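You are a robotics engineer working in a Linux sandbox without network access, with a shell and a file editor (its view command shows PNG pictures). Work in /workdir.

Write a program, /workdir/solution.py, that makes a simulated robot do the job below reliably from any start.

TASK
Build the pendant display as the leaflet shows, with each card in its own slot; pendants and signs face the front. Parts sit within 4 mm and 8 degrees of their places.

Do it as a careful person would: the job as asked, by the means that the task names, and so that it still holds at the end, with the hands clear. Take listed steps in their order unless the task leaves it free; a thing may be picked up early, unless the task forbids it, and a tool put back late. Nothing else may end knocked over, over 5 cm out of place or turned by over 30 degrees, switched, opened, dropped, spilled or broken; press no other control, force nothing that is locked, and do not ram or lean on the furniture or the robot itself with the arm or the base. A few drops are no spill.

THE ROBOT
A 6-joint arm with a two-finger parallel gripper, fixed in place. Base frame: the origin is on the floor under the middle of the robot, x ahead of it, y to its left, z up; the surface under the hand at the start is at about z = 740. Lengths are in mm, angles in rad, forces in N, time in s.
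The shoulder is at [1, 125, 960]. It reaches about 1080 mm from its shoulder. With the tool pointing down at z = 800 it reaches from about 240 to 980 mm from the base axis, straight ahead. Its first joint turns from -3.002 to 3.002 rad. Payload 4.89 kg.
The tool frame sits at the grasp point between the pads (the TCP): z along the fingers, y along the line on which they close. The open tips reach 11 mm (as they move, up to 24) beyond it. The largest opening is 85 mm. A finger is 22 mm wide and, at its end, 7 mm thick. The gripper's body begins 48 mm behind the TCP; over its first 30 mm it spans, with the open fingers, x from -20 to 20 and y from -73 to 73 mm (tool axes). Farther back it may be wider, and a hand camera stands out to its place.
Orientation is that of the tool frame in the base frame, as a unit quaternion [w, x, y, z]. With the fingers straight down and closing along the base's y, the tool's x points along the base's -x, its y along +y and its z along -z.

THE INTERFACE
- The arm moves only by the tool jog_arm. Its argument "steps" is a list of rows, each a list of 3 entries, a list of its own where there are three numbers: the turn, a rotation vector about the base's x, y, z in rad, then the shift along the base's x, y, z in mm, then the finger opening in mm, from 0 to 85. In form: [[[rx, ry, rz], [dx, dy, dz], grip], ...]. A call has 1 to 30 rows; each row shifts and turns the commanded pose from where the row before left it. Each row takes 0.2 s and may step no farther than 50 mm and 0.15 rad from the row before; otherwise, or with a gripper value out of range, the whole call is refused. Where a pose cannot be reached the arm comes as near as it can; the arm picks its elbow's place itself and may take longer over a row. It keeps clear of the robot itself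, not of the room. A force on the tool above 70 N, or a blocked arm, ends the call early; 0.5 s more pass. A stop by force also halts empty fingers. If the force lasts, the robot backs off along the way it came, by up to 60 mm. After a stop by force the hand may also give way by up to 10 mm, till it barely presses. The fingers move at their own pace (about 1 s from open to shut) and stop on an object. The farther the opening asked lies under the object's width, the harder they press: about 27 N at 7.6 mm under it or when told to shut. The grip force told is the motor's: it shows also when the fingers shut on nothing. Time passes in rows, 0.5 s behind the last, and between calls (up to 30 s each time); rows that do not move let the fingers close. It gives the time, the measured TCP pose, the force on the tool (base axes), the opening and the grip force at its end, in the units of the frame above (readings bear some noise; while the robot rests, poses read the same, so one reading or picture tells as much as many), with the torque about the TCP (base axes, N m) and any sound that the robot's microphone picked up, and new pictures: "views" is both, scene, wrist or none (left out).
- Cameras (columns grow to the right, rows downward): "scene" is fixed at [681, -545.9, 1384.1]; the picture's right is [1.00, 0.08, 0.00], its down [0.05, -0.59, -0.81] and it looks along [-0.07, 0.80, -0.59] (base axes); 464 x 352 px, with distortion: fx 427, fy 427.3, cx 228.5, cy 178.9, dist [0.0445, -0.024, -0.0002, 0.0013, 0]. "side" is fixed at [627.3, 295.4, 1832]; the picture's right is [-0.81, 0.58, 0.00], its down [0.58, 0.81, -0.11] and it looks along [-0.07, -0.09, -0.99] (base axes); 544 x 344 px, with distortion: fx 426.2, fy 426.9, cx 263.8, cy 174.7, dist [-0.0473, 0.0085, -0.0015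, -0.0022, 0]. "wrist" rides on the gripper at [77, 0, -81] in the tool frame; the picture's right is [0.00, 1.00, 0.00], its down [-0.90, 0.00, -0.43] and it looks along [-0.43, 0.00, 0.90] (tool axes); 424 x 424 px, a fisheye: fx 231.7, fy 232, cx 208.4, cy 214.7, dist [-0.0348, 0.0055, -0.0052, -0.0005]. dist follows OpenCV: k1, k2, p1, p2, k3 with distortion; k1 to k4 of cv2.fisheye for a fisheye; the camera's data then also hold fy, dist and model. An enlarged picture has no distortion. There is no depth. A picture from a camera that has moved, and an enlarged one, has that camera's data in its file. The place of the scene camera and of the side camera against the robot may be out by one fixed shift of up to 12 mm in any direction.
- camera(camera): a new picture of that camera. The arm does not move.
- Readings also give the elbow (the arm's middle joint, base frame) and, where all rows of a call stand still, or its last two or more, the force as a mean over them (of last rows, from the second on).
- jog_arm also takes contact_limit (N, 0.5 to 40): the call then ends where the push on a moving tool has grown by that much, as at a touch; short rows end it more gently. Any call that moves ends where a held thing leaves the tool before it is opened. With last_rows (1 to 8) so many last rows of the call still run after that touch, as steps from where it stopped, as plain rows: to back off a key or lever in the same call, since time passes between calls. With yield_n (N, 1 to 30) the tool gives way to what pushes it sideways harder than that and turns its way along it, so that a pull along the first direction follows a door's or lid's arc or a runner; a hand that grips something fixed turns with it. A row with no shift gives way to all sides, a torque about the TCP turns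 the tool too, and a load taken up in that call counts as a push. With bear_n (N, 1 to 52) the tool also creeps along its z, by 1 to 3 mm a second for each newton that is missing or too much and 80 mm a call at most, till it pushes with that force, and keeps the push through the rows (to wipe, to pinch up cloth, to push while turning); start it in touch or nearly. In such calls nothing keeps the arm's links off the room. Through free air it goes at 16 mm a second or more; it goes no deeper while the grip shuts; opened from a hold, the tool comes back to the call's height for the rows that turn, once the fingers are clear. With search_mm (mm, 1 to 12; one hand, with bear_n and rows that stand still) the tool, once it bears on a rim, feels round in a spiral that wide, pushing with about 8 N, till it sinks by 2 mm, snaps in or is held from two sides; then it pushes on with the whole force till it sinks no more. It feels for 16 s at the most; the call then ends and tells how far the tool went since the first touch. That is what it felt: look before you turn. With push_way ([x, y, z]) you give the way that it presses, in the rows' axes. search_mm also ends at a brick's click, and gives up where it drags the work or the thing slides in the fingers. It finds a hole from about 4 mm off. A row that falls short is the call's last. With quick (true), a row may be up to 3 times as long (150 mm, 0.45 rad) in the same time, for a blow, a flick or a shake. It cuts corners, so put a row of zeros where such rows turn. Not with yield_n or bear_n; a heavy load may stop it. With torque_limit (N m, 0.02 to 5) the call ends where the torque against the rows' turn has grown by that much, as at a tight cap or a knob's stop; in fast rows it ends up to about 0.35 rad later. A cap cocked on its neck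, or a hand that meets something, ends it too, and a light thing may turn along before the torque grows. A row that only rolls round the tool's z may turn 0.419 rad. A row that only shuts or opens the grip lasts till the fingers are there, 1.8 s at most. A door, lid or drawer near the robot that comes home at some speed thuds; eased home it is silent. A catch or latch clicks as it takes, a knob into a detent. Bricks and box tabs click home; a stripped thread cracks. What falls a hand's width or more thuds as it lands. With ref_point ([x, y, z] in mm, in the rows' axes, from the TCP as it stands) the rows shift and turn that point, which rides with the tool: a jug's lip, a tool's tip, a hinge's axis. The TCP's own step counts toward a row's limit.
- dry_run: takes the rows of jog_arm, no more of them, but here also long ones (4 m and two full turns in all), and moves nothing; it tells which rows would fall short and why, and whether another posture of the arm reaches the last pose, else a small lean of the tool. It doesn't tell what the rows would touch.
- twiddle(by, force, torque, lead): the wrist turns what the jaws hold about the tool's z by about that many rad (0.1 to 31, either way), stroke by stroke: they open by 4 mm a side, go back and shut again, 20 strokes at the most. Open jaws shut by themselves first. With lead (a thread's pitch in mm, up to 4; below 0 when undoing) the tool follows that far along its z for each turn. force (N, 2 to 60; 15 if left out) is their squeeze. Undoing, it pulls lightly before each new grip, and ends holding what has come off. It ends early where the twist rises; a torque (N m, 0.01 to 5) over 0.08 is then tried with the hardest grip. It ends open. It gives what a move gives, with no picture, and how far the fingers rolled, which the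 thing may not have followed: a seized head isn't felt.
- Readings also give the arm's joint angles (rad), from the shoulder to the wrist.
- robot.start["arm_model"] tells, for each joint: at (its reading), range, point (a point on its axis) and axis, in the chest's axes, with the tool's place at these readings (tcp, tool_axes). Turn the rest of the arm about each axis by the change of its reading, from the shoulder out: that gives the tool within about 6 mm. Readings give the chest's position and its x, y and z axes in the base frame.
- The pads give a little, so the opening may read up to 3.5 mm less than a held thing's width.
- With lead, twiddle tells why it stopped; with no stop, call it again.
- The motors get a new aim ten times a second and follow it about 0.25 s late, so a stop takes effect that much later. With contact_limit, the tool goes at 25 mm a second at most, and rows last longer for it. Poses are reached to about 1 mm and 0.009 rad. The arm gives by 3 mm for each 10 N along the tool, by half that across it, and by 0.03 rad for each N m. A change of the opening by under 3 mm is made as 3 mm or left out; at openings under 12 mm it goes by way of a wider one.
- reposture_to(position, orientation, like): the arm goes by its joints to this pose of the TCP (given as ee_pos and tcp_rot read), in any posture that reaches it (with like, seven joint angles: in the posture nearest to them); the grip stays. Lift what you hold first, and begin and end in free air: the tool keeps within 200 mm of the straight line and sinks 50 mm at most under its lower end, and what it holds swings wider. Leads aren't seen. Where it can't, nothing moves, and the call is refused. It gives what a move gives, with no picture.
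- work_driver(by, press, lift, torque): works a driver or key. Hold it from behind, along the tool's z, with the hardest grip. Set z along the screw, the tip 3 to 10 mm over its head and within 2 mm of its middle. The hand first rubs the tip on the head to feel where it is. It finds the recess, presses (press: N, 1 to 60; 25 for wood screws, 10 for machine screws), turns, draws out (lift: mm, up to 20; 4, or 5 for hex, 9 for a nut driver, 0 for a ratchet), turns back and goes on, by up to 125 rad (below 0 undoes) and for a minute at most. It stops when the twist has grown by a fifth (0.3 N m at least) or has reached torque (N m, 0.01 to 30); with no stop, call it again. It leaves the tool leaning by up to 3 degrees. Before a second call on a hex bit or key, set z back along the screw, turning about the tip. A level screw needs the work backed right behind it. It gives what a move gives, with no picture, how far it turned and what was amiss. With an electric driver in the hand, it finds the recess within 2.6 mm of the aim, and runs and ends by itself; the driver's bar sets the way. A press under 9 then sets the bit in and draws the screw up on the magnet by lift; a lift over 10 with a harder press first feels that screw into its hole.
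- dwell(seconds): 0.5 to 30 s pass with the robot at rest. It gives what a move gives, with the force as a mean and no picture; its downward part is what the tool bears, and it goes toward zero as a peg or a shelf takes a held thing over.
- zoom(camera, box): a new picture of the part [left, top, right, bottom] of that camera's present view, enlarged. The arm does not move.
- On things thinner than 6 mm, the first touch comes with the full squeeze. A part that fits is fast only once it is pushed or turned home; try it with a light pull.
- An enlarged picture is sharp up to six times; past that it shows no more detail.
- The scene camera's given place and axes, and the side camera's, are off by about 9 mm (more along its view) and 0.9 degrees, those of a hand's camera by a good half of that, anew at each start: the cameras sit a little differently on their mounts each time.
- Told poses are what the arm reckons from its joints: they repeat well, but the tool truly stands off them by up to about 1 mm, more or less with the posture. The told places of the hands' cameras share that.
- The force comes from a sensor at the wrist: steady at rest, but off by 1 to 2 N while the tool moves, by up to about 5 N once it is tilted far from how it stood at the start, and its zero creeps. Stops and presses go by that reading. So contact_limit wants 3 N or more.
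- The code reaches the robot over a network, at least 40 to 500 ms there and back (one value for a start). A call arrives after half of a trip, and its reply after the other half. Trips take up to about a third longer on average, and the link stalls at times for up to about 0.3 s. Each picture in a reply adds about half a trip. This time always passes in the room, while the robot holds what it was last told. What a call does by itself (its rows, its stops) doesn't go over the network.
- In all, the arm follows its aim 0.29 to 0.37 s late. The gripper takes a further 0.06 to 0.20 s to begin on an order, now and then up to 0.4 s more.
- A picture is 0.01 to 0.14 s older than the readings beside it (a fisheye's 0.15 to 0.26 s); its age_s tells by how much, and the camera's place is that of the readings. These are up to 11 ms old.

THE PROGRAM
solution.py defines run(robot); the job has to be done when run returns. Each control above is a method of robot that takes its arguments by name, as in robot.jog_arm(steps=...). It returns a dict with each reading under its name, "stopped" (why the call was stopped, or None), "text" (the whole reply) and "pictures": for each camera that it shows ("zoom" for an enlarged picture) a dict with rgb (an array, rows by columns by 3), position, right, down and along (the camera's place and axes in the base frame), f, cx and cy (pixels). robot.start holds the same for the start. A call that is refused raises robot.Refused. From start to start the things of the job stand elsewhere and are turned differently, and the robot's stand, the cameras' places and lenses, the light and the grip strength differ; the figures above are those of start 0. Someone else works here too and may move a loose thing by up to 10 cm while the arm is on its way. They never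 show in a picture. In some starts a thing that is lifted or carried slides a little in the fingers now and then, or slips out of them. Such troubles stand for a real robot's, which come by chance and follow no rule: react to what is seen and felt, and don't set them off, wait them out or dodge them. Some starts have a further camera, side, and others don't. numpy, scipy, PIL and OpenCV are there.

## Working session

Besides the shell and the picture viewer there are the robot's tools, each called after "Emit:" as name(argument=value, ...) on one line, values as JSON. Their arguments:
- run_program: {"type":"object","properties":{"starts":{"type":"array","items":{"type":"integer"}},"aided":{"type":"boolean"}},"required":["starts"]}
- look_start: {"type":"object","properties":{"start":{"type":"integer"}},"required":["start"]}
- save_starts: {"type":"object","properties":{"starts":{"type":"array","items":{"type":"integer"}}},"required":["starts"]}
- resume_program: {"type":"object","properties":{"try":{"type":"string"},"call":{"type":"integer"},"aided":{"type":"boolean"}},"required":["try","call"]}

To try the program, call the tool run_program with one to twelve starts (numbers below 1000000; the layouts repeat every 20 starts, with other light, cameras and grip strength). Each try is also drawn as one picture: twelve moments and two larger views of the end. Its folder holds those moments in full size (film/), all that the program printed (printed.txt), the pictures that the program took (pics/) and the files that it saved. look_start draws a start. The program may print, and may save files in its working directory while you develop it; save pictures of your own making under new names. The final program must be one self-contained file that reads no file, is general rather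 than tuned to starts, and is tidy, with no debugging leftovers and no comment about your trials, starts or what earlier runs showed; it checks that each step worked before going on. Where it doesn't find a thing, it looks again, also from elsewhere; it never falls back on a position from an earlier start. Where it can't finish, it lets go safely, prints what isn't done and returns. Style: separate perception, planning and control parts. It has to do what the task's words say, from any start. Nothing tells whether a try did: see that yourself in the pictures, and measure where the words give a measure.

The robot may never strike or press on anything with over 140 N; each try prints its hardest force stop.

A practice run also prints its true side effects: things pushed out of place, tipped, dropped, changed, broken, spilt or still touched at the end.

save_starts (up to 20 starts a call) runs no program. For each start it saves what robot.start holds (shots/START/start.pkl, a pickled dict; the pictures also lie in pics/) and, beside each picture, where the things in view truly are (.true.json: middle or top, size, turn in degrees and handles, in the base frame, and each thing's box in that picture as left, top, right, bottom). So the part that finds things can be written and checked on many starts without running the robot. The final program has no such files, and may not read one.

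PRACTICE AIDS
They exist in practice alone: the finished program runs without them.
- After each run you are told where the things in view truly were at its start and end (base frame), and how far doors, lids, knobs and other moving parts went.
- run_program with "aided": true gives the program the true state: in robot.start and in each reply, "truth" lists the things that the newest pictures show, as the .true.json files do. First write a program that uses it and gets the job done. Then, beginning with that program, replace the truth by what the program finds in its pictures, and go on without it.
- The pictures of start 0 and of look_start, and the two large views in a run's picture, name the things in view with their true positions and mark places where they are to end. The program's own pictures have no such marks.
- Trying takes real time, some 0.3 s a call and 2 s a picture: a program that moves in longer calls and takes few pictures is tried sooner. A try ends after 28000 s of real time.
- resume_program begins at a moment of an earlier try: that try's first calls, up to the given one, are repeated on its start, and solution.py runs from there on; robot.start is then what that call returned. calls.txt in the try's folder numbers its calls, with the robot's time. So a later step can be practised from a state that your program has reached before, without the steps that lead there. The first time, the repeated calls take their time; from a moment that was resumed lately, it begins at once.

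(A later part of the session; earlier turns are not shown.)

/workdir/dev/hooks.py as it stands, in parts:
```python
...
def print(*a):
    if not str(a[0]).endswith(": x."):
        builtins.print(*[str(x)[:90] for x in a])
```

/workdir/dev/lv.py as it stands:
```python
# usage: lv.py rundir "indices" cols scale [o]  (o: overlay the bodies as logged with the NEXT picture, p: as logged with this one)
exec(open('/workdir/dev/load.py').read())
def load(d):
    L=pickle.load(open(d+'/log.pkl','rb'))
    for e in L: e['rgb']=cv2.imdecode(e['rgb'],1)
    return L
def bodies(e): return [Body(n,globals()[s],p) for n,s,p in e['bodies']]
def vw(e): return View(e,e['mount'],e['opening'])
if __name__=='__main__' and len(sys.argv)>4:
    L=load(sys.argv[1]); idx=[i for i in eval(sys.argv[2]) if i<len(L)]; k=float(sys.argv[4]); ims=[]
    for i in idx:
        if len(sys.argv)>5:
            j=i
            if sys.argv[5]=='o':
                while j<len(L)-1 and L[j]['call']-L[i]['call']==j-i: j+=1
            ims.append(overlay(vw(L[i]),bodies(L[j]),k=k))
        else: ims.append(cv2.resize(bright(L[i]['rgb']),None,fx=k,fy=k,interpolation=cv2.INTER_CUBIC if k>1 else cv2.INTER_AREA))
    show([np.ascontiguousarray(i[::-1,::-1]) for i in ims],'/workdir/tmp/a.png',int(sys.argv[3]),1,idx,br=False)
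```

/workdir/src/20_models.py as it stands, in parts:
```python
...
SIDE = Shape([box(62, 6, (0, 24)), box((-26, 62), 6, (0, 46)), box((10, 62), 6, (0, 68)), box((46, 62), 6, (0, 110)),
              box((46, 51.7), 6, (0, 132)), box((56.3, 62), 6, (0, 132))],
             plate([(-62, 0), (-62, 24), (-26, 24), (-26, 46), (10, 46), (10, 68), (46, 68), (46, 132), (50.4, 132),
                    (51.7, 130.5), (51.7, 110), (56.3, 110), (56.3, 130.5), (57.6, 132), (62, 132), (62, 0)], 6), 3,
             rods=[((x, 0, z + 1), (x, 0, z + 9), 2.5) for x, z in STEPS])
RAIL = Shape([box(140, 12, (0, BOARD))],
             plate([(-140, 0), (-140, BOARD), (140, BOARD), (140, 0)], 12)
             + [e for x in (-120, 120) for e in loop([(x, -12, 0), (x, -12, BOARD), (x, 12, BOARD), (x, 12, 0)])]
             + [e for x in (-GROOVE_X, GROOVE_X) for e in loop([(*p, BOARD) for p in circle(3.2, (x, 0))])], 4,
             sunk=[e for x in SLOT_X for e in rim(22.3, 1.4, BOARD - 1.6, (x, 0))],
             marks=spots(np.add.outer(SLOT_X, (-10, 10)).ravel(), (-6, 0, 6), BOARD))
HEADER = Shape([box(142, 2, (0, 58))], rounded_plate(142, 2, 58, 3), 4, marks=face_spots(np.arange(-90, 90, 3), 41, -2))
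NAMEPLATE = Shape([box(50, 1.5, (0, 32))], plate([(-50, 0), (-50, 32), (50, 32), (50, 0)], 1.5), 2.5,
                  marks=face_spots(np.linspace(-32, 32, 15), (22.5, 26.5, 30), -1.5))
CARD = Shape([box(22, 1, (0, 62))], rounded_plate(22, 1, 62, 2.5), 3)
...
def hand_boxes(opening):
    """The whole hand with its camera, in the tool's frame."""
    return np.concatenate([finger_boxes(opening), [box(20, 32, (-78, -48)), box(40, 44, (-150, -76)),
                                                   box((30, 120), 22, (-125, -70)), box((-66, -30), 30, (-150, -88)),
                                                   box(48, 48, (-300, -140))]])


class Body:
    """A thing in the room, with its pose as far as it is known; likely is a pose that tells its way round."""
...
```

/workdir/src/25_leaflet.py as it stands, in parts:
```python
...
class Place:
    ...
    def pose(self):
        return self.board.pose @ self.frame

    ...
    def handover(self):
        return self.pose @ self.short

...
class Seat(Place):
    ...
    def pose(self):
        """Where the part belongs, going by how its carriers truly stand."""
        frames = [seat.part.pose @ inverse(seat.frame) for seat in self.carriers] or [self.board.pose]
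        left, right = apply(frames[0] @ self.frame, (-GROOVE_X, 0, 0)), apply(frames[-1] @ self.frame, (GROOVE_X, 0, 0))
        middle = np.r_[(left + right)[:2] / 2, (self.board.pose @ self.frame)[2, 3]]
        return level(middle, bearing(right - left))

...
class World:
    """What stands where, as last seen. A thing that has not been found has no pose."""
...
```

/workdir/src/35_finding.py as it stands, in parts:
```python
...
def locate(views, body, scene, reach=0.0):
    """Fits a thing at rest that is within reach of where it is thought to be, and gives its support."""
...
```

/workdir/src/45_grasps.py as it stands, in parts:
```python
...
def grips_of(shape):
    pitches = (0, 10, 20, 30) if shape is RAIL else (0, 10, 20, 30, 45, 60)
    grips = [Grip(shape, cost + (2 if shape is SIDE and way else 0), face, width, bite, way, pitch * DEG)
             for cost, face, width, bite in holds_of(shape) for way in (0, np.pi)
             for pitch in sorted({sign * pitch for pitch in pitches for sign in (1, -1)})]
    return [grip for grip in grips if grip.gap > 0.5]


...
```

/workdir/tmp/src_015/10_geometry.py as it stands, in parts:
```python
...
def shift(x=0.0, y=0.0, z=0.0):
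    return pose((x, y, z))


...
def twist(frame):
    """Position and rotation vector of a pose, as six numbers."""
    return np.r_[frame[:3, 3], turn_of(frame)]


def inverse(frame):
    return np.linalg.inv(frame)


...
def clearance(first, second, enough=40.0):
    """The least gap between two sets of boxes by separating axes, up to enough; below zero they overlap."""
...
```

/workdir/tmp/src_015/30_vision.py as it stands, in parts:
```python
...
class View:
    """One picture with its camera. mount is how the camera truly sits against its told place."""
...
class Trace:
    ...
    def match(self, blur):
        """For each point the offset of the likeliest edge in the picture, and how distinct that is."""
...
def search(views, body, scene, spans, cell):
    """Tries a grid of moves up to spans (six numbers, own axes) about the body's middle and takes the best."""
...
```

```bash
cd /workdir && f() { grep -v "rival\|orient\|STOP stopped in row [0-9]*: the force on the tool changed" runs/$1/notes.txt | awk -v a=$2 -v b=$3 -F'[][|]' '($2>=a && $2<=b)' | cut -c1-150; }; echo 25; f 018_start25 424 458; echo 21; f 018_start21 412 520;
```

```text
25
[424|128] pick nameplate [-0.796  1.457  0.006 -0.004 -0.    -0.003]
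[426|129] pick nameplate [ 0.714  0.27   0.115  0.006 -0.     0.001]
[428|129] grip 2.8 [ 0.3 -1.3  1.4]
[431|130] base 0.82 [-0.747  1.322  0.174  0.    -0.     0.   ]
[431|130] held 0.88 [ 0.273 -0.009 -0.005  0.    -0.    -0.003]
[431|130] miss 3.18 [-0.423  0.864 25.788  0.    -0.003  0.002]
[433|131] base 0.71 [ 0.043  0.045  0.021  0.     0.    -0.002]
[433|131] held 0.89 [ 0.256 -0.097 -0.002 -0.001 -0.    -0.001]
[433|131] miss 0.61 [ 0.536  0.331 -1.015  0.001 -0.003  0.002]
[435|131] down (0, 0) True [ 0.29  -0.053  3.523  0.001 -0.003  0.002] 3.5 [ 0.4 -1.8  1.9]
[437|131] down (0, -4.5) True [ 0.188 -4.946  5.514  0.001  0.     0.002] 5.5 [ 0.3 -1.4  1.7]
[439|131] down (0, 0) True [-0.318 -0.059  3.321  0.001 -0.003  0.002] 3.3 [ 0.8 -1.4  1.4]
[441|131] down (-1.5, 0) True [-2.391 -0.958  5.084  0.001 -0.003  0.002] 5.1 [ 0.9 -1.6  1.9]
[443|131] down (1.5, 0) True [ 0.846 -1.091  4.902  0.001 -0.003  0.002] 4.9 [ 1.2 -1.   1.4]
[445|131] down (0, 1.3) True [0.207 0.249 2.869 0.001 0.    0.002] 2.9 [ 0.7 -0.7  1.5]
[447|131] down (0, -1.3) True [-0.954 -2.851  4.877  0.001 -0.003  0.002] 4.9 [ 0.5 -1.7  1.5]
[449|131] down (-3, 0) True [-3.284 -1.146  4.607  0.001 -0.003  0.002] 4.6 [ 0.7 -1.4  1.9]
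[451|131] down (3, 0) True [ 3.058 -1.326  4.839  0.001  0.     0.002] 4.8 [ 0.3 -1.3  1.4]
[453|131] down (0, 2.6) True [ 0.635  1.286  2.095  0.001 -0.005  0.003] 2.1 [ 0.9  0.5 -0.1]
[454|131] STOP stopped in row 1: the force on the tool passed its limit a [ 0.6 -1.3  1.1]
[458|132] base 0.76 [-0.535  0.838 -0.49   0.     0.     0.006]
[458|132] SEATED nameplate 0.93 [-0.292  0.273  0.29   0.068  0.001  0.002]
21
[413|141] pick nameplate [-4.884 -0.359 -0.022 -0.002  0.    -0.026]
[415|142] pick nameplate [-2.632  0.221 -0.061  0.011 -0.    -0.001]
[417|142] grip 3.2 [-0.2  0.8  1.5]
[420|143] base 0.68 [0.1   0.585 0.347 0.    0.    0.003]
[420|143] held 0.74 [ 0.296 -0.382  0.008  0.001 -0.    -0.003]
[420|143] miss 2.96 [-0.613  0.735 26.391 -0.004 -0.002 -0.   ]
[422|144] base 0.74 [-0.104  0.071  0.183  0.    -0.     0.002]
[422|144] held 0.69 [ 0.407  0.36   0.009 -0.    -0.     0.001]
[422|144] miss 0.41 [ 0.006  0.182 -0.576  0.004 -0.006 -0.005]
[424|144] down (0, 0) True [ 0.168  0.911  3.988  0.004 -0.006 -0.005] 4.0 [-0.4  0.1  0.5]
[426|144] down (0, -4.5) True [ 0.577 -4.161  6.304  0.004  0.    -0.005] 6.3 [-0.2  0.2  0.8]
[428|144] down (0, 0) True [ 0.806  0.472  3.343  0.004  0.    -0.005] 3.3 [-0.3  0.7  1. ]
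[430|144] down (-1.5, 0) True [-1.151  1.236  1.1    0.004 -0.006 -0.004] 1.1 [ 0.  -0.3  0.5]
[434|145] base 0.84 [ 0.531 -0.592 -0.161  0.     0.    -0.002]
[434|145] SEATED nameplate 0.43 [-1.922 -0.757 -0.01  -0.109 -0.008  0.006]
[439|147] examine nameplate [(0.55)] [-0.969 -0.038  3.81   0.007 -0.058 -0.016]
[439|147] DRAG nameplate -16.0 [499.446 138.763 808.557  -1.097   2.944   0.   ] [-60.486 -52.359   0.   ]
[445|147] drag [-1.2  1.2  4.4] [ 0.596 -0.991  0.014  0.002  0.     0.001]
[446|147] dragged [-0.2  0.5  1.1] [79.052 -1.324  1.614  0.003  0.001  0.001]
[452|149] examine nameplate [(0.06)] [ 3.905 -0.551  0.573 -0.048  0.035 -0.018]
[464|157] base 0.73 [-0.53   0.58  -0.286  0.     0.    -0.001]
[464|157] tray 0.93 [ 0.025  0.855 -0.387  0.    -0.     0.001]
[464|157] rack 0.84 [ 0.354 -0.052 -0.682  0.     0.    -0.   ]
[464|157] hunt [((1.76), [500.0, 137.0, 769.0]), ((1.68), [501.0, 143.0, 769.0]), ((1.68), [503.0, 139.0, 769.0])]
[469|159] examine nameplate [(0.7)] [-0.724  0.089  0.713  0.013  0.012  0.009]
[469|159] MOVE nameplate nameplate 8.9 Seat [  0. -68.   8.   0.   0.   0.] [34.195  0.    49.704 -0.    -2.967 -0.   ] 3.0 0.16
[472|160] pick nameplate [ 3.852 -0.351 -0.001 -0.01   0.    -0.01 ]
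[474|161] pick nameplate [ 0.515 -0.276 -0.004 -0.01   0.    -0.   ]
[476|161] grip 2.8 [0.  0.3 2. ]
[479|162] base 0.77 [ 1.603 -0.131  0.459  0.    -0.     0.002]
[479|162] held 0.84 [ 0.015  0.013 -0.003 -0.001  0.    -0.003]
[479|162] miss 2.07 [-2.107  0.97  10.97   0.001 -0.    -0.003]
[481|163] base 0.81 [-0.608 -0.067  0.356  0.     0.     0.   ]
[481|163] held 0.82 [-0.012  0.012 -0.002 -0.001 -0.    -0.003]
[481|163] miss 0.74 [ 0.204  0.639 -0.488  0.001 -0.    -0.002]
[483|163] down (0, 0) True [ 0.857  0.566  4.449  0.001 -0.002 -0.002] 4.4 [-0.5 -0.2  2.3]
[485|163] down (0, -4.5) True [ 1.008 -4.308  5.798 -0.     0.006 -0.003] 5.8 [-0.4  0.1  2.4]
[487|163] down (0, 0) True [ 1.495  0.302  4.294 -0.002 -0.003  0.001] 4.3 [-0.6  0.1  2.9]
[489|163] down (-1.5, 0) True [ 0.299  0.183  4.414 -0.002 -0.003  0.001] 4.4 [0.  0.  2.5]
[491|163] down (1.5, 0) True [ 3.934 -0.251  4.483 -0.002 -0.003  0.001] 4.5 [-0.5  0.2  3.3]
[493|163] down (0, 1.3) True [ 2.735  0.959  4.393 -0.002 -0.003  0.001] 4.4 [-0.2  0.   2.3]
[495|163] down (0, -1.3) True [ 1.833 -1.57   5.067 -0.005  0.002 -0.001] 5.1 [-1.   0.2  2.5]
[497|163] down (-3, 0) True [-1.152 -0.753  4.778 -0.003  0.003 -0.001] 4.8 [0.  0.1 2.6]
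[499|163] down (3, 0) True [ 4.718  0.315  4.768 -0.004  0.004 -0.001] 4.8 [-0.9  0.3  2.5]
[501|163] down (0, 2.6) True [ 1.517  3.135  4.22  -0.004  0.004 -0.001] 4.2 [-0.4  0.1  2.3]
[503|163] down (0, -2.6) True [ 1.534 -2.32   5.084 -0.004  0.004 -0.001] 5.1 [-0.3 -0.6  3.1]
[505|163] down (-1.5, 1.3) True [ 0.33   1.946  4.553 -0.003  0.003 -0.001] 4.6 [-0.1  0.5  2.9]
[507|163] down (1.5, -1.3) True [ 3.049 -1.508  5.158 -0.004  0.004 -0.001] 5.2 [-0.8  0.1  2.8]
[509|163] down (1.5, 1.3) True [ 3.683  1.434  4.229 -0.003  0.003 -0.001] 4.2 [-0.5  0.1  2.9]
[511|163] down (-1.5, -1.3) True [ 0.551 -0.817  4.687 -0.003  0.003 -0.001] 4.7 [-0.6 -0.2  2.5]
[513|163] down (-4.5, 0) True [-3.186 -0.172  4.296  0.003 -0.001  0.   ] 4.3 [-0.7  1.   2.2]
[515|163] down (4.5, 0) True [ 6.871 -0.191  4.299  0.003 -0.001  0.   ] 4.3 [-0.8  0.2  2.7]
[517|163] down (-6, 0) True [-5.056  0.289  2.096  0.004  0.002  0.   ] 2.1 [-0.7  1.1  2.2]
```

```bash
cd /workdir && f() { grep -v "rival\|orient\|STOP stopped in row [0-9]*: the force on the tool changed" runs/$1/notes.txt | awk -v a=$2 -v b=$3 -F'[][|]' '($2>=a && $2<=b)' | cut -c1-150; }; grep -n "mount" runs/018_start2[125]/notes.txt | cut -c1-170; grep "SEATED" runs/018_start22/notes.txt | head -24 | cut -c1-120;  f 018_start22 228 300
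```

```text
runs/018_start21/notes.txt:1:[14|6] mount [ 1.312  0.792 -6.285  0.01   0.012  0.003] [(0.9), (0.92), (0.91)]
runs/018_start21/notes.txt:15:[27|12] mount [ 0.892  1.404 -6.617  0.011  0.013  0.002] [(0.89), (0.91), (0.91), (0.91), (0.85), (0.78), (0.75)]
runs/018_start22/notes.txt:1:[14|6] mount [-1.628  0.118 -7.205 -0.    -0.004 -0.009] [(0.85), (0.88), (0.88)]
runs/018_start22/notes.txt:15:[27|12] mount [-1.011 -0.103 -6.759  0.    -0.005 -0.007] [(0.85), (0.88), (0.87), (0.91), (0.75), (0.82), (0.9)]
runs/018_start25/notes.txt:1:[14|6] mount [  0.046 -10.381  -7.26   -0.001  -0.     -0.006] [(0.93), (0.91), (0.87)]
runs/018_start25/notes.txt:14:[27|12] mount [  1.981 -10.338  -7.574  -0.001  -0.005  -0.002] [(0.94), (0.87), (0.87), (0.91), (0.88), (0.75), (0.81)]
[48|20] SEATED left side 0.76 [ 0.01   0.006 -0.145 -0.002  0.004  0.002]
[72|29] SEATED right side 0.9 [ 0.009 -0.188 -0.213  0.003  0.006  0.001]
[97|39] SEATED bottom rail 0.95 [ 0.266  0.067  0.09   0.001 -0.001  0.001]
[118|47] SEATED middle rail 0.95 [ 0.152  0.336  0.049  0.001 -0.002 -0.001]
[139|55] SEATED top rail 0.95 [-0.122  0.321 -0.161  0.001 -0.002 -0.001]
[157|60] SEATED black ring card 0.88 [-0.081  0.638 -0.007  0.082 -0.    -0.001]
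[175|65] SEATED black diamond card 0.89 [ 0.276  0.733 -0.002  0.088 -0.001 -0.001]
[192|70] SEATED black round card 0.87 [ 0.919  0.112 -0.09   0.009  0.001 -0.001]
[212|76] SEATED black bar card 0.87 [ 0.853  0.629  0.081  0.086 -0.001  0.   ]
[230|81] SEATED teal bar card 0.92 [ 0.177  0.76  -0.059  0.09  -0.    -0.001]
[250|87] SEATED teal ring card 0.26 [ 1.564 -0.866  0.057 -0.122  0.001  0.   ]
[298|104] SEATED teal ring card 0.9 [ 0.27   0.351  0.303  0.061 -0.001  0.002]
[318|110] SEATED teal diamond card 0.91 [-0.561  0.399  0.241  0.062 -0.002  0.002]
[336|115] SEATED teal round card 0.91 [-0.457  0.351  0.247  0.064 -0.001  0.003]
[356|121] SEATED white round card 0.86 [ 0.558  0.555  0.152  0.091 -0.     0.002]
[376|127] SEATED white bar card 0.27 [ 1.978 -0.782  0.07  -0.117 -0.     0.   ]
[411|135] SEATED white bar card 0.86 [ 0.041  0.567  0.153  0.088 -0.001  0.001]
[431|141] SEATED white ring card 0.88 [-0.833  0.013  0.011  0.003  0.    -0.   ]
[455|147] SEATED white diamond card 0.23 [ 1.914 -0.746 -0.001 -0.11  -0.    -0.001]
[490|155] SEATED white diamond card 0.88 [ 0.259  0.343  0.058  0.051 -0.     0.002]
[514|165] SEATED header 0.89 [-0.775  0.303 -0.057 -0.002  0.    -0.003]
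[551|171] SEATED nameplate 0.9 [ 0.222  0.672  0.054  0.094  0.003 -0.003]
[553|172] SEATED black ring card 0.77 [ 0.8    0.721  0.236  0.083 -0.001  0.002]
[553|172] SEATED black diamond card 0.92 [ 1.053  0.631  0.068  0.079 -0.001 -0.   ]
[230|81] base 0.88 [ 1.475 -0.943 -0.365  0.    -0.     0.004]
[230|81] SEATED teal bar card 0.92 [ 0.177  0.76  -0.059  0.09  -0.    -0.001]
[230|81] MOVE teal ring card teal ring card 2.3 Seat [-30.   5.  58.   0.   0.   0.] [-4.189  0.    75.667  0.     2.967  0.   ] 2.0 0.0
[233|82] rack 0.74 [-1.339  0.361 -0.492 -0.     0.    -0.002]
[233|82] pick teal ring card [-0.659  2.795 -0.835 -0.001 -0.002 -0.027]
[235|83] rack 0.81 [ 0.499 -0.164 -0.22  -0.    -0.    -0.002]
[235|83] pick teal ring card [ 0.653 -0.283 -0.22  -0.    -0.    -0.002]
[237|83] grip 1.9 [ 0.3 -0.1  0.4]
[240|84] base 0.77 [-1.621  1.339 -0.303 -0.     0.    -0.005]
[240|84] held 0.81 [ 0.    -0.154 -0.     0.001  0.     0.003]
[240|84] miss 2.23 [ 1.73  -1.353 87.193 -0.    -0.006  0.005]
[242|85] base 0.84 [-0.786 -0.021  0.761 -0.     0.     0.003]
[242|85] held 0.63 [-0.001 -0.057 -0.     0.     0.     0.002]
[242|85] miss 1.88 [ 1.187  1.42  -1.725  0.007 -0.002  0.004]
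[244|86] base 0.83 [-0.359 -0.023  0.204 -0.     0.     0.   ]
[244|86] held 0.7 [ 0.001 -0.16   0.     0.002  0.     0.002]
[244|86] miss 0.33 [ 0.357 -0.067 -0.194 -0.004  0.001 -0.003]
[246|86] down (0, 0) True [ 0.084  0.049  8.512 -0.005 -0.001 -0.003] 8.5 [ 0.1 -0.6 -0.1]
[250|87] base 0.88 [ 3.527 -1.581 -0.454  0.     0.     0.002]
[250|87] SEATED teal ring card 0.26 [ 1.564 -0.866  0.057 -0.122  0.001  0.   ]
[255|89] examine teal ring card [(0.48)] [-1.461 -0.684  6.196 -0.079  0.216  0.059]
[268|97] base 0.79 [-1.379  1.533 -1.938 -0.    -0.    -0.003]
[268|97] tray 0.93 [ 0.972  1.08  -0.702  0.    -0.    -0.001]
[268|97] rack 0.92 [ 1.381 -1.059 -0.608 -0.    -0.     0.004]
[268|97] hunt [((1.64), [709.0, 140.0, 834.0]), ((1.6), [709.0, 140.0, 834.0]), ((1.58), [709.0, 140.0, 834.0])]
[273|99] examine teal ring card [(0.76)] [-0.034 -1.599  0.077 -0.027  0.001  0.004]
[273|99] MOVE teal ring card teal ring card 1.7 Seat [-30.   5.  58.   0.   0.   0.] [-4.189  0.    75.667  0.     2.967  0.   ] 2.0 0.0
[277|100] pick teal ring card [-1.494 -0.995 -0.005 -0.013 -0.     0.003]
[279|101] pick teal ring card [-0.466 -0.064  0.061 -0.002 -0.    -0.007]
[281|101] grip 1.9 [ 1.  -0.8  0.4]
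[284|102] base 0.65 [-0.113 -0.645 -0.482  0.    -0.     0.003]
[284|102] held 0.82 [-0.    -0.169 -0.     0.     0.     0.003]
[284|102] miss 0.63 [ 0.346 -0.442 72.083 -0.001 -0.    -0.004]
[286|103] base 0.7 [-0.033 -0.244  0.382 -0.    -0.    -0.001]
[286|103] held 0.79 [ 0.001 -0.169 -0.     0.001  0.     0.002]
[286|103] miss 0.36 [ 0.093 -0.318 -0.542 -0.002  0.    -0.003]
[288|103] down (0, 0) True [ 0.069  0.181 12.358 -0.002  0.    -0.003] 12.4 [0.7 0.1 0.1]
[290|103] down (0, -4.5) True [ 0.298 -4.173 14.158 -0.002  0.    -0.003] 14.2 [0.4 0.  0.7]
[292|103] down (0, 0) True [ 0.273  0.091 12.158 -0.002  0.    -0.003] 12.2 [1.2 0.4 0.1]
[294|103] down (-1.5, 0) True [-1.238 -0.122  0.058 -0.002  0.    -0.003] 0.1 [0.7 0.  0.8]
[298|104] base 0.7 [0.326 0.069 0.347 0.    0.    0.001]
[298|104] SEATED teal ring card 0.9 [ 0.27   0.351  0.303  0.061 -0.001  0.002]
[298|104] MOVE teal diamond card teal diamond card 0.1 Seat [30.  5. 58.  0.  0.  0.] [-0.     0.    74.124  0.     3.142  0.   ] 2.0 0.0
```

```bash
cd /workdir && cat > tmp/t74.py <<'E'
import sys,re,collections,numpy as np
R=collections.defaultdict(list)
for d in sys.argv[1:]:
    cur=None
    for l in open(d+'/notes.txt'):
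        m=re.match(r'\[(\d+)\|(\d+)\] (\S+) ?(.*)',l)
        if not m: continue
        k,r=m[3],m[4]
        if k=='MOVE':
            cur=dict(kind=re.search(r'(card|side|rail|header|nameplate) -?\d',r)[1],downs=[],run=d[5:],call=m[1]) if ' Seat ' in r else None
        elif cur and k=='down':
            mm=re.match(r'\((.*?), (.*?)\) (\w+) \[(.*?)\] (\S+)',r); cur['downs'].append((float(mm[1]),float(mm[2]),float(mm[5]),[float(x) for x in mm[4].split()]))
        elif cur and k=='SEATED':
            f=float(re.search(r' (\d\.\d+) \[',r)[1]); tw=[float(x) for x in re.search(r'\[(.*)\]',r)[1].split()]
            cur['ok']=f>=0.45 and tw[2]<2; cur['tw']=tw
            if cur['downs']: R[cur['kind']].append(cur)
            cur=None
        elif k=='TROUBLE': cur=None
for kind,v in R.items():
    print(kind,len(v),'first-try',sum(len({d[:2] for d in c['downs']})==1 and len(c['downs'])<3 for c in v))
    print('  final heights ok :',np.histogram([c['downs'][-1][2] for c in v if c['ok']],[-9,1,2,3,4,5,6,7,8,9,10,30])[0])
    print('  final heights bad:',np.histogram([c['downs'][-1][2] for c in v if not c['ok']],[-9,1,2,3,4,5,6,7,8,9,10,30])[0])
    print('  winning probes',collections.Counter(c['downs'][-1][:2] for c in v if len(c['downs'])>1).most_common())
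    if kind=='nameplate':
        for c in v: print('   ',c['run'],c['ok'],' '.join('%.1f'%d[2] for d in c['downs']), c['downs'][-1][3][:2])
E
python3 tmp/t74.py runs/01[0-8]*
```

```text
side 56 first-try 51
  final heights ok : [45  2  0  0  1  1  0  0  0  0  1]
  final heights bad: [0 0 6 0 0 0 0 0 0 0 0]
  winning probes [((0.0, 0.0), 9), ((-1.5, 1.3), 1), ((-1.5, 0.0), 1), ((1.5, 0.0), 1)]
rail 77 first-try 77
  final heights ok : [74  0  0  0  0  0  0  0  0  0  0]
  final heights bad: [0 0 0 0 0 1 2 0 0 0 0]
  winning probes []
card 249 first-try 217
  final heights ok : [225   8   3   2   3   0   2   2   0   0   0]
  final heights bad: [1 0 0 0 0 0 0 0 1 2 0]
  winning probes [((0.0, 0.0), 16), ((-1.5, 0.0), 7), ((1.5, 0.0), 5), ((-4.5, 0.0), 1), ((-1.5, 1.3), 1), ((0.0, 1.3), 1), ((3.0, 0.0), 1)]
header 17 first-try 13
  final heights ok : [15  2  0  0  0  0  0  0  0  0  0]
  final heights bad: [0 0 0 0 0 0 0 0 0 0 0]
  winning probes [((1.5, 0.0), 2), ((-1.5, 0.0), 1), ((4.5, 0.0), 1)]
nameplate 20 first-try 14
  final heights ok : [15  0  3  0  0  0  0  0  0  0  0]
  final heights bad: [1 1 0 0 0 0 0 0 0 0 0]
  winning probes [((0.0, 0.0), 1), ((1.5, 0.0), 1), ((-1.5, 0.0), 1), ((-6.0, 0.0), 1), ((3.0, 0.0), 1), ((0.0, 2.6), 1)]
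    013_start10 True 2.5 5.2 -2.8 [0.674, -0.072]
    013_start13 True -2.6 [0.827, 0.221]
    016_start2 True 3.4 6.5 3.9 4.0 -1.4 [0.106, 0.174]
    016_start5 False -1.5 [-0.702, -0.087]
    016_start5 True -2.4 [0.354, -0.704]
    017_start20 True -2.8 [-0.196, 0.006]
    017_start28 True -3.5 [-0.761, 0.178]
    017_start34 True -3.4 [-0.153, 0.725]
    017_start36 True -3.1 [0.519, 0.233]
    017_start38 True -2.7 [-0.292, 0.826]
    017_start39 True -1.9 [-0.313, -0.061]
    018_start21 False 4.0 6.3 3.3 1.1 [-1.151, 1.236]
    018_start21 True 4.4 5.8 4.3 4.4 4.5 4.4 5.1 4.8 4.8 4.2 5.1 4.6 5.2 4.2 4.7 4.3 4.3 2.1 [-5.056, 0.289]
    018_start22 True 3.0 5.4 3.6 4.3 2.7 4.1 3.8 4.2 2.1 [0.761, 0.14]
    018_start23 True -3.6 [0.608, -0.603]
    018_start24 True -0.5 [-0.715, -0.091]
    018_start25 True 3.5 5.5 3.3 5.1 4.9 2.9 4.9 4.6 4.8 2.1 [0.635, 1.286]
    018_start26 True -3.5 [0.632, 0.402]
    018_start27 True -5.6 [0.05, 0.677]
    018_start29 True -2.3 [0.033, 1.061]
```

```bash
cd /workdir && cat > tmp/t75.py <<'E'
import sys,re; sys.argv=sys.argv[:1]
exec(open('/workdir/dev/lv.py').read())
w=World(); w.base.pose=np.eye(4); w.table=0
for s in w.seats:
    shape={'side':SIDE,'rail':RAIL,'header':HEADER,'nameplate':NAMEPLATE}.get(s.kind,CARD)
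    s.part=Body(s.name,shape,s.pose); w.parts.append(s.part)
s=w.seats[-1]
g=[g for g in grips_of(NAMEPLATE) if np.allclose(twist(g.tool)[:3],[0,0,48.161],atol=.01)][0]
for dz in (2,0,-3.5):
  for dy in (0,1.5):
    for op in (3,9,15):
        tool=shift(0,dy,dz)@s.handover@g.tool
        H=tool@hand_boxes(op)
        r=sorted((round(clearance(H[i:i+1],b.boxes),1),i,b.name) for i in range(len(H)) for b in w.parts[:-1]+[w.base])[:3]
        print(dz,dy,op,[(float(a),b,c) for a,b,c in r])
E
python3 tmp/t75.py; python3 dev/lv.py runs/018_start25 "[128,129,131,132]" 2 1.1 o; grep -h "MOVE nameplate" runs/01[78]*/notes.txt | cut -d' ' -f2- | sort | uniq -c
```

```text
2 0 3 [(7.5, 3, 'white bar card'), (7.5, 3, 'white ring card'), (14.5, 2, 'white bar card')]
2 0 9 [(5.8, 3, 'white bar card'), (5.8, 3, 'white ring card'), (11.5, 2, 'white bar card')]
2 0 15 [(3.9, 3, 'white bar card'), (3.9, 3, 'white ring card'), (8.6, 2, 'white bar card')]
2 1.5 3 [(6.2, 3, 'white bar card'), (6.2, 3, 'white ring card'), (13.0, 2, 'white bar card')]
2 1.5 9 [(4.4, 3, 'white bar card'), (4.4, 3, 'white ring card'), (10.0, 2, 'white bar card')]
2 1.5 15 [(2.6, 3, 'white bar card'), (2.6, 3, 'white ring card'), (7.1, 2, 'white bar card')]
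0 0 3 [(6.6, 3, 'white bar card'), (6.6, 3, 'white ring card'), (14.5, 2, 'white bar card')]
0 0 9 [(4.9, 3, 'white bar card'), (4.9, 3, 'white ring card'), (11.5, 2, 'white bar card')]
0 0 15 [(3.1, 3, 'white bar card'), (3.1, 3, 'white ring card'), (8.6, 2, 'white bar card')]
0 1.5 3 [(5.3, 3, 'white bar card'), (5.3, 3, 'white ring card'), (13.0, 2, 'white bar card')]
0 1.5 9 [(3.6, 3, 'white bar card'), (3.6, 3, 'white ring card'), (10.0, 2, 'white bar card')]
0 1.5 15 [(1.8, 3, 'white bar card'), (1.8, 3, 'white ring card'), (7.1, 2, 'white bar card')]
-3.5 0 3 [(4.9, 3, 'white bar card'), (4.9, 3, 'white ring card'), (13.4, 6, 'base')]
-3.5 0 9 [(3.4, 3, 'white bar card'), (3.4, 3, 'white ring card'), (11.5, 2, 'white bar card')]
-3.5 0 15 [(1.8, 3, 'white bar card'), (1.8, 3, 'white ring card'), (8.6, 2, 'white bar card')]
-3.5 1.5 3 [(3.6, 3, 'white bar card'), (3.6, 3, 'white ring card'), (13.0, 2, 'white bar card')]
-3.5 1.5 9 [(2.0, 3, 'white bar card'), (2.0, 3, 'white ring card'), (10.0, 2, 'white bar card')]
-3.5 1.5 15 [(0.4, 3, 'white bar card'), (0.4, 3, 'white ring card'), (7.1, 2, 'white bar card')]
     11 MOVE nameplate nameplate 2.0 Seat [  0. -68.   8.   0.   0.   0.] [-0.     0.    48.161  0.     3.142  0.   ] 3.0 0.16
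      1 MOVE nameplate nameplate 2.1 Seat [  0. -68.   8.   0.   0.   0.] [ 0.    -0.    48.161 -3.142  0.     0.   ] 3.0 0.16
      3 MOVE nameplate nameplate 2.1 Seat [  0. -68.   8.   0.   0.   0.] [-0.     0.    48.161  0.     3.142  0.   ] 3.0 0.16
      1 MOVE nameplate nameplate 2.2 Seat [  0. -68.   8.   0.   0.   0.] [-0.     0.    48.161  0.     3.142  0.   ] 3.0 0.16
      1 MOVE nameplate nameplate 8.9 Seat [  0. -68.   8.   0.   0.   0.] [34.195  0.    49.704 -0.    -2.967 -0.   ] 3.0 0.16
```

View /workdir/tmp/a.png

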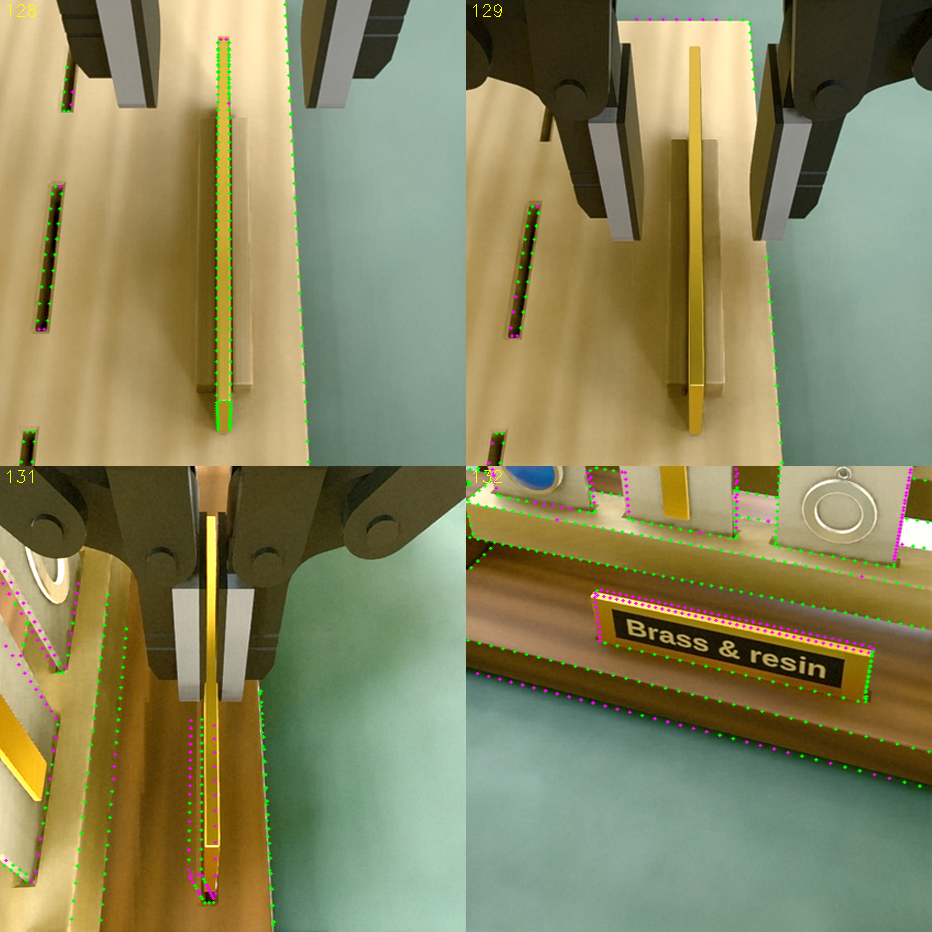

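```bash
cd /workdir && python3 dev/lv.py runs/018_start21 "[141,142,143,144,145,146,160,161,163]" 3 0.95 p
```

```text
(no output)
```

View /workdir/tmp/a.png

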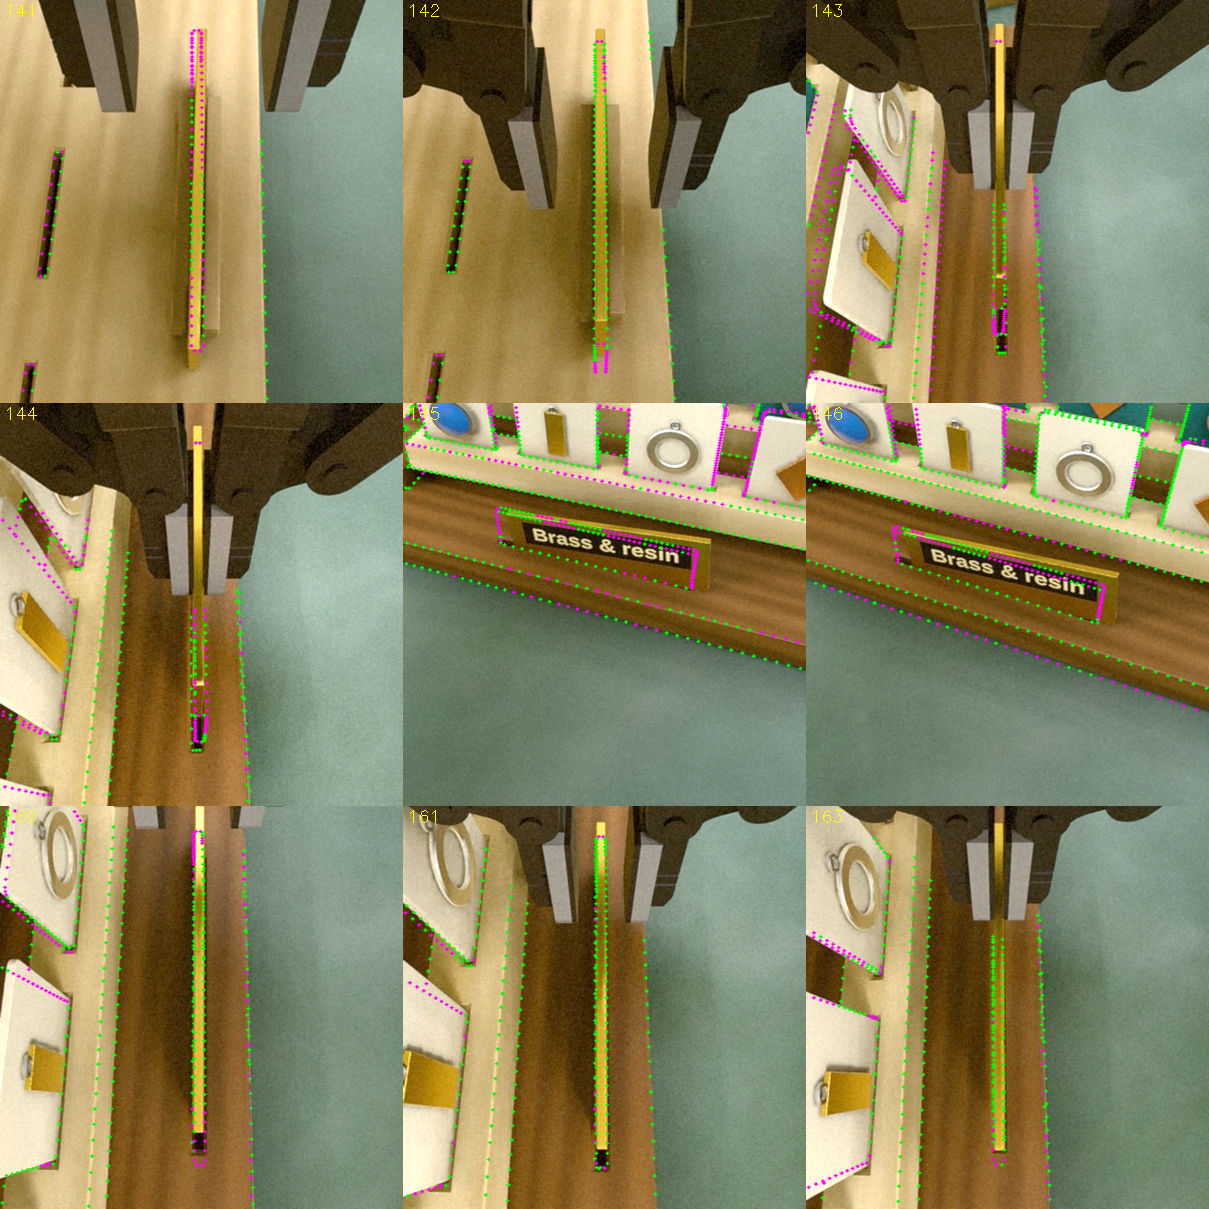

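```bash
cd /workdir && cat > tmp/t76.py <<'E'
import sys,re; dirs=sys.argv[1:]; sys.argv=sys.argv[:1]
exec(open('/workdir/dev/lv.py').read())
for d in dirs:
    L=pickle.load(open(d+'/log.pkl','rb'))
    bs={b.name:b for b in bodies(L[14])}
    rel=inverse(bs['rack'].pose)@bs['nameplate'].pose
    picks=[l.split('pick nameplate')[1].split()[:3] for l in open(d+'/notes.txt') if 'pick nameplate' in l][:2]
    print(d[5:],twist(rel).round(2)[:3],picks)
E
python3 tmp/t76.py runs/01[78]*; for d in runs/01[0-8]*; do grep -v "rival\|orient\|STOP" $d/notes.txt | grep -B7 "SEATED [a-z]* side" | awk -v d=$d '/ down /{buf=buf"\n"$0} /SEATED/{ if (buf ~ /\] 2\.[0-9] \[/) print d buf "\n" $0; buf=""}' | cut -c1-130; done
```

```text
017_start20 [   0.35 -112.24   16.81] [['[', '0.357', '1.728'], ['[', '0.119', '-0.028']]
017_start28 [   0.54 -109.77   16.75] [['[-0.21', '-1.297', '0.075'], ['[-0.025', '0.047', '0.182']]
017_start34 [   0.48 -110.89   16.88] [['[-0.536', '0.717', '0.046'], ['[-0.091', '-0.214', '0.033']]
017_start36 [  -1.05 -112.33   16.86] [['[', '0.983', '0.905'], ['[', '0.335', '0.403']]
017_start38 [  -0.06 -107.73   17.08] [['[', '0.262', '-1.793'], ['[', '0.168', '0.105']]
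017_start39 [   0.14 -110.87   16.72] [['[', '0.267', '0.005'], ['[', '0.061', '0.257']]
018_start21 [  -0.18 -109.88   16.77] [['[-4.884', '-0.359', '-0.022'], ['[-2.632', '0.221', '-0.061']]
018_start22 [   0.12 -110.4    16.57] [['[', '0.838', '-0.725'], ['[', '0.064', '0.316']]
018_start23 [  -0.44 -109.96   15.98] [['[', '2.087', '-1.078'], ['[', '0.086', '0.288']]
018_start24 [   0.31 -108.53   16.13] [['[', '0.471', '-2.126'], ['[', '0.159', '-0.008']]
018_start25 [   0.87 -112.66   16.23] [['[-0.796', '1.457', '0.006'], ['[', '0.714', '0.27']]
018_start26 [  -0.07 -109.7    16.89] [['[', '0.234', '-1.149'], ['[-0.014', '-0.373', '-0.001']]
018_start27 [   2.27 -113.68   15.96] [['[-1.872', '2.203', '0.132'], ['[', '0.213', '-0.126']]
018_start29 [   0.91 -110.03   16.76] [['[-5.559', '-0.812', '0.034'], ['[3.682', '0.358', '0.075']]
runs/015_start15
[84|37] down (0, 0) True [ 0.476 -0.386  6.365  0.002 -0.003 -0.   ] 6.4 [0.2 1.1 0.2]
[85|37] down (0, 0) False [ 0.801 -0.383  2.098 -0.001 -0.002 -0.   ] 2.1 [ 0.3  2.6 14.8]
[89|38] SEATED right side 0.82 [-2.056 -0.467  3.372 -0.005  0.061 -0.   ]
runs/016_start15
[52|23] down (0, 0) True [ 0.322  0.021  4.787  0.002 -0.002  0.003] 4.8 [-0.1  1.2 -0.3]
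[53|23] down (0, 0) False [ 1.087 -0.25   2.235 -0.001 -0.005  0.003] 2.2 [-0.4  1.2 16.7]
[57|24] SEATED left side 0.79 [-1.775  0.402  4.139  0.007  0.057  0.004]
runs/016_start5
[44|17] down (0, 0) True [-0.799  0.285  3.586  0.    -0.     0.004] 3.6 [-0.3 -0.2  0.4]
[45|17] down (0, 0) True [-0.864  0.446  2.827  0.     0.002  0.006] 2.8 [ 0.7  0.1 -0.5]
[50|18] SEATED left side 0.78 [-2.55   0.762  4.473  0.009  0.047  0.003]
runs/017_start20
[49|22] down (0, 0) True [ 0.483  0.133  8.336  0.006 -0.001  0.008] 8.3 [-0.6 -0.2  0.5]
[51|22] down (0, -4.5) True [ 0.125 -4.38  10.436  0.006 -0.001  0.008] 10.4 [-0.8  0.5 -0.5]
[53|22] down (0, 0) True [ 0.714  0.07   8.151  0.006 -0.005  0.006] 8.1 [-0.8 -0.2  0.5]
[55|22] down (-1.5, 0) True [-0.848  0.147  7.806 -0.001  0.003  0.008] 7.8 [-0.4 -1.8  0.4]
[56|22] down (-1.5, 0) False [-0.226  0.133  2.759  0.004  0.     0.006] 2.8 [-0.9 -0.7 16.2]
[60|23] SEATED left side 0.78 [-1.682  0.733  2.503  0.012  0.042  0.002]
runs/017_start39
[44|19] down (0, 0) True [-0.49   0.801  2.511 -0.006  0.001  0.003] 2.5 [0.2 1.8 0. ]
[45|19] down (0, 0) False [-0.482  0.464  2.347 -0.007  0.003  0.003] 2.3 [-3.3  2.6 16.6]
[51|20] SEATED left side 0.77 [-2.771 -0.023  2.183  0.01   0.038 -0.001]
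runs/018_start29
[69|29] down (0, 0) True [ 0.912 -0.415  5.103  0.004  0.002  0.002] 5.1 [ 0.4 -0.5 -0.3]
[70|29] down (0, 0) True [ 1.06  -0.666  2.082  0.001  0.001  0.002] 2.1 [-0.6 -0.9  1.8]
[74|30] SEATED right side 0.72 [-1.791 -0.816  3.848 -0.004  0.062 -0.003]
```

```bash
cd /workdir && cat > tmp/t77.py <<'E'
import sys,re; dirs=sys.argv[1:]; sys.argv=sys.argv[:1]
exec(open('/workdir/dev/lv.py').read())
for d in dirs:
    L=pickle.load(open(d+'/log.pkl','rb'))[:15]
    for e in L: e['rgb']=cv2.imdecode(e['rgb'],1)
    out=[]
    for idx in ([0,1,2,6,7],[8],[0,1,2,6,7,8]):
        B=bodies(L[14]); bs={b.name:b for b in B}
        views=[View(L[i],L[8]['mount'],L[i]['opening']) for i in idx]
        r,n=bs['rack'],bs['nameplate']; 
        locate(views,r,B,4); n.pose=r.pose@shift(0,-110.5,17); f=locate(views,n,B)
        out.append('%.2f %s'%(f,twist(inverse(r.pose)@n.pose).round(1)[:2]))
    print(d[5:],*out,sep='  |  ')
E
python3 tmp/t77.py runs/01[78]*
```

```text
017_start20  |  0.69 [  -1.2 -112. ]  |  0.88 [   0.2 -110.8]  |  0.74 [   0.1 -110.2]
017_start28  |  0.53 [   1.2 -109.5]  |  0.82 [   0.4 -110.4]  |  0.59 [   0.4 -110.4]
017_start34  |  0.54 [   0.6 -111.1]  |  0.85 [   0.3 -110.3]  |  0.61 [   0.4 -110.4]
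017_start36  |  0.75 [  -2.6 -112.6]  |  0.87 [   0.3 -110.5]  |  0.72 [  -0.2 -110.3]
017_start38  |  0.69 [  -0.6 -113.1]  |  0.85 [   0.6 -110.3]  |  0.55 [   0.6 -110.6]
017_start39  |  0.56 [  -0.2 -110.8]  |  0.87 [  -0.  -110.6]  |  0.69 [   0.1 -110.6]
018_start21  |  0.76 [  -1.8 -111.9]  |  0.85 [   0.5 -110.5]  |  0.64 [   0.  -110.3]
018_start22  |  0.65 [   0.5 -109.6]  |  0.88 [   0.1 -111.1]  |  0.71 [   0.1 -110.8]
018_start23  |  0.77 [  -0.7 -112.8]  |  0.87 [   0.5 -110.5]  |  0.69 [   0.2 -111.2]
018_start24  |  0.68 [  -0.5 -110.8]  |  0.77 [   0.6 -111.2]  |  0.69 [   0.2 -110.5]
018_start25  |  0.65 [  -0.9 -112.1]  |  0.82 [   0.  -110.7]  |  0.67 [   0.1 -110.8]
018_start26  |  0.61 [  -0.1 -110.7]  |  0.87 [   0.2 -110.6]  |  0.68 [   0.2 -110.8]
018_start27  |  0.62 [   0.6 -112.7]  |  0.86 [   0.2 -110.6]  |  0.69 [   0.7 -111.2]
018_start29  |  0.71 [   0.4 -112.4]  |  0.85 [   0.4 -110.3]  |  0.64 [   0.4 -110.7]
```

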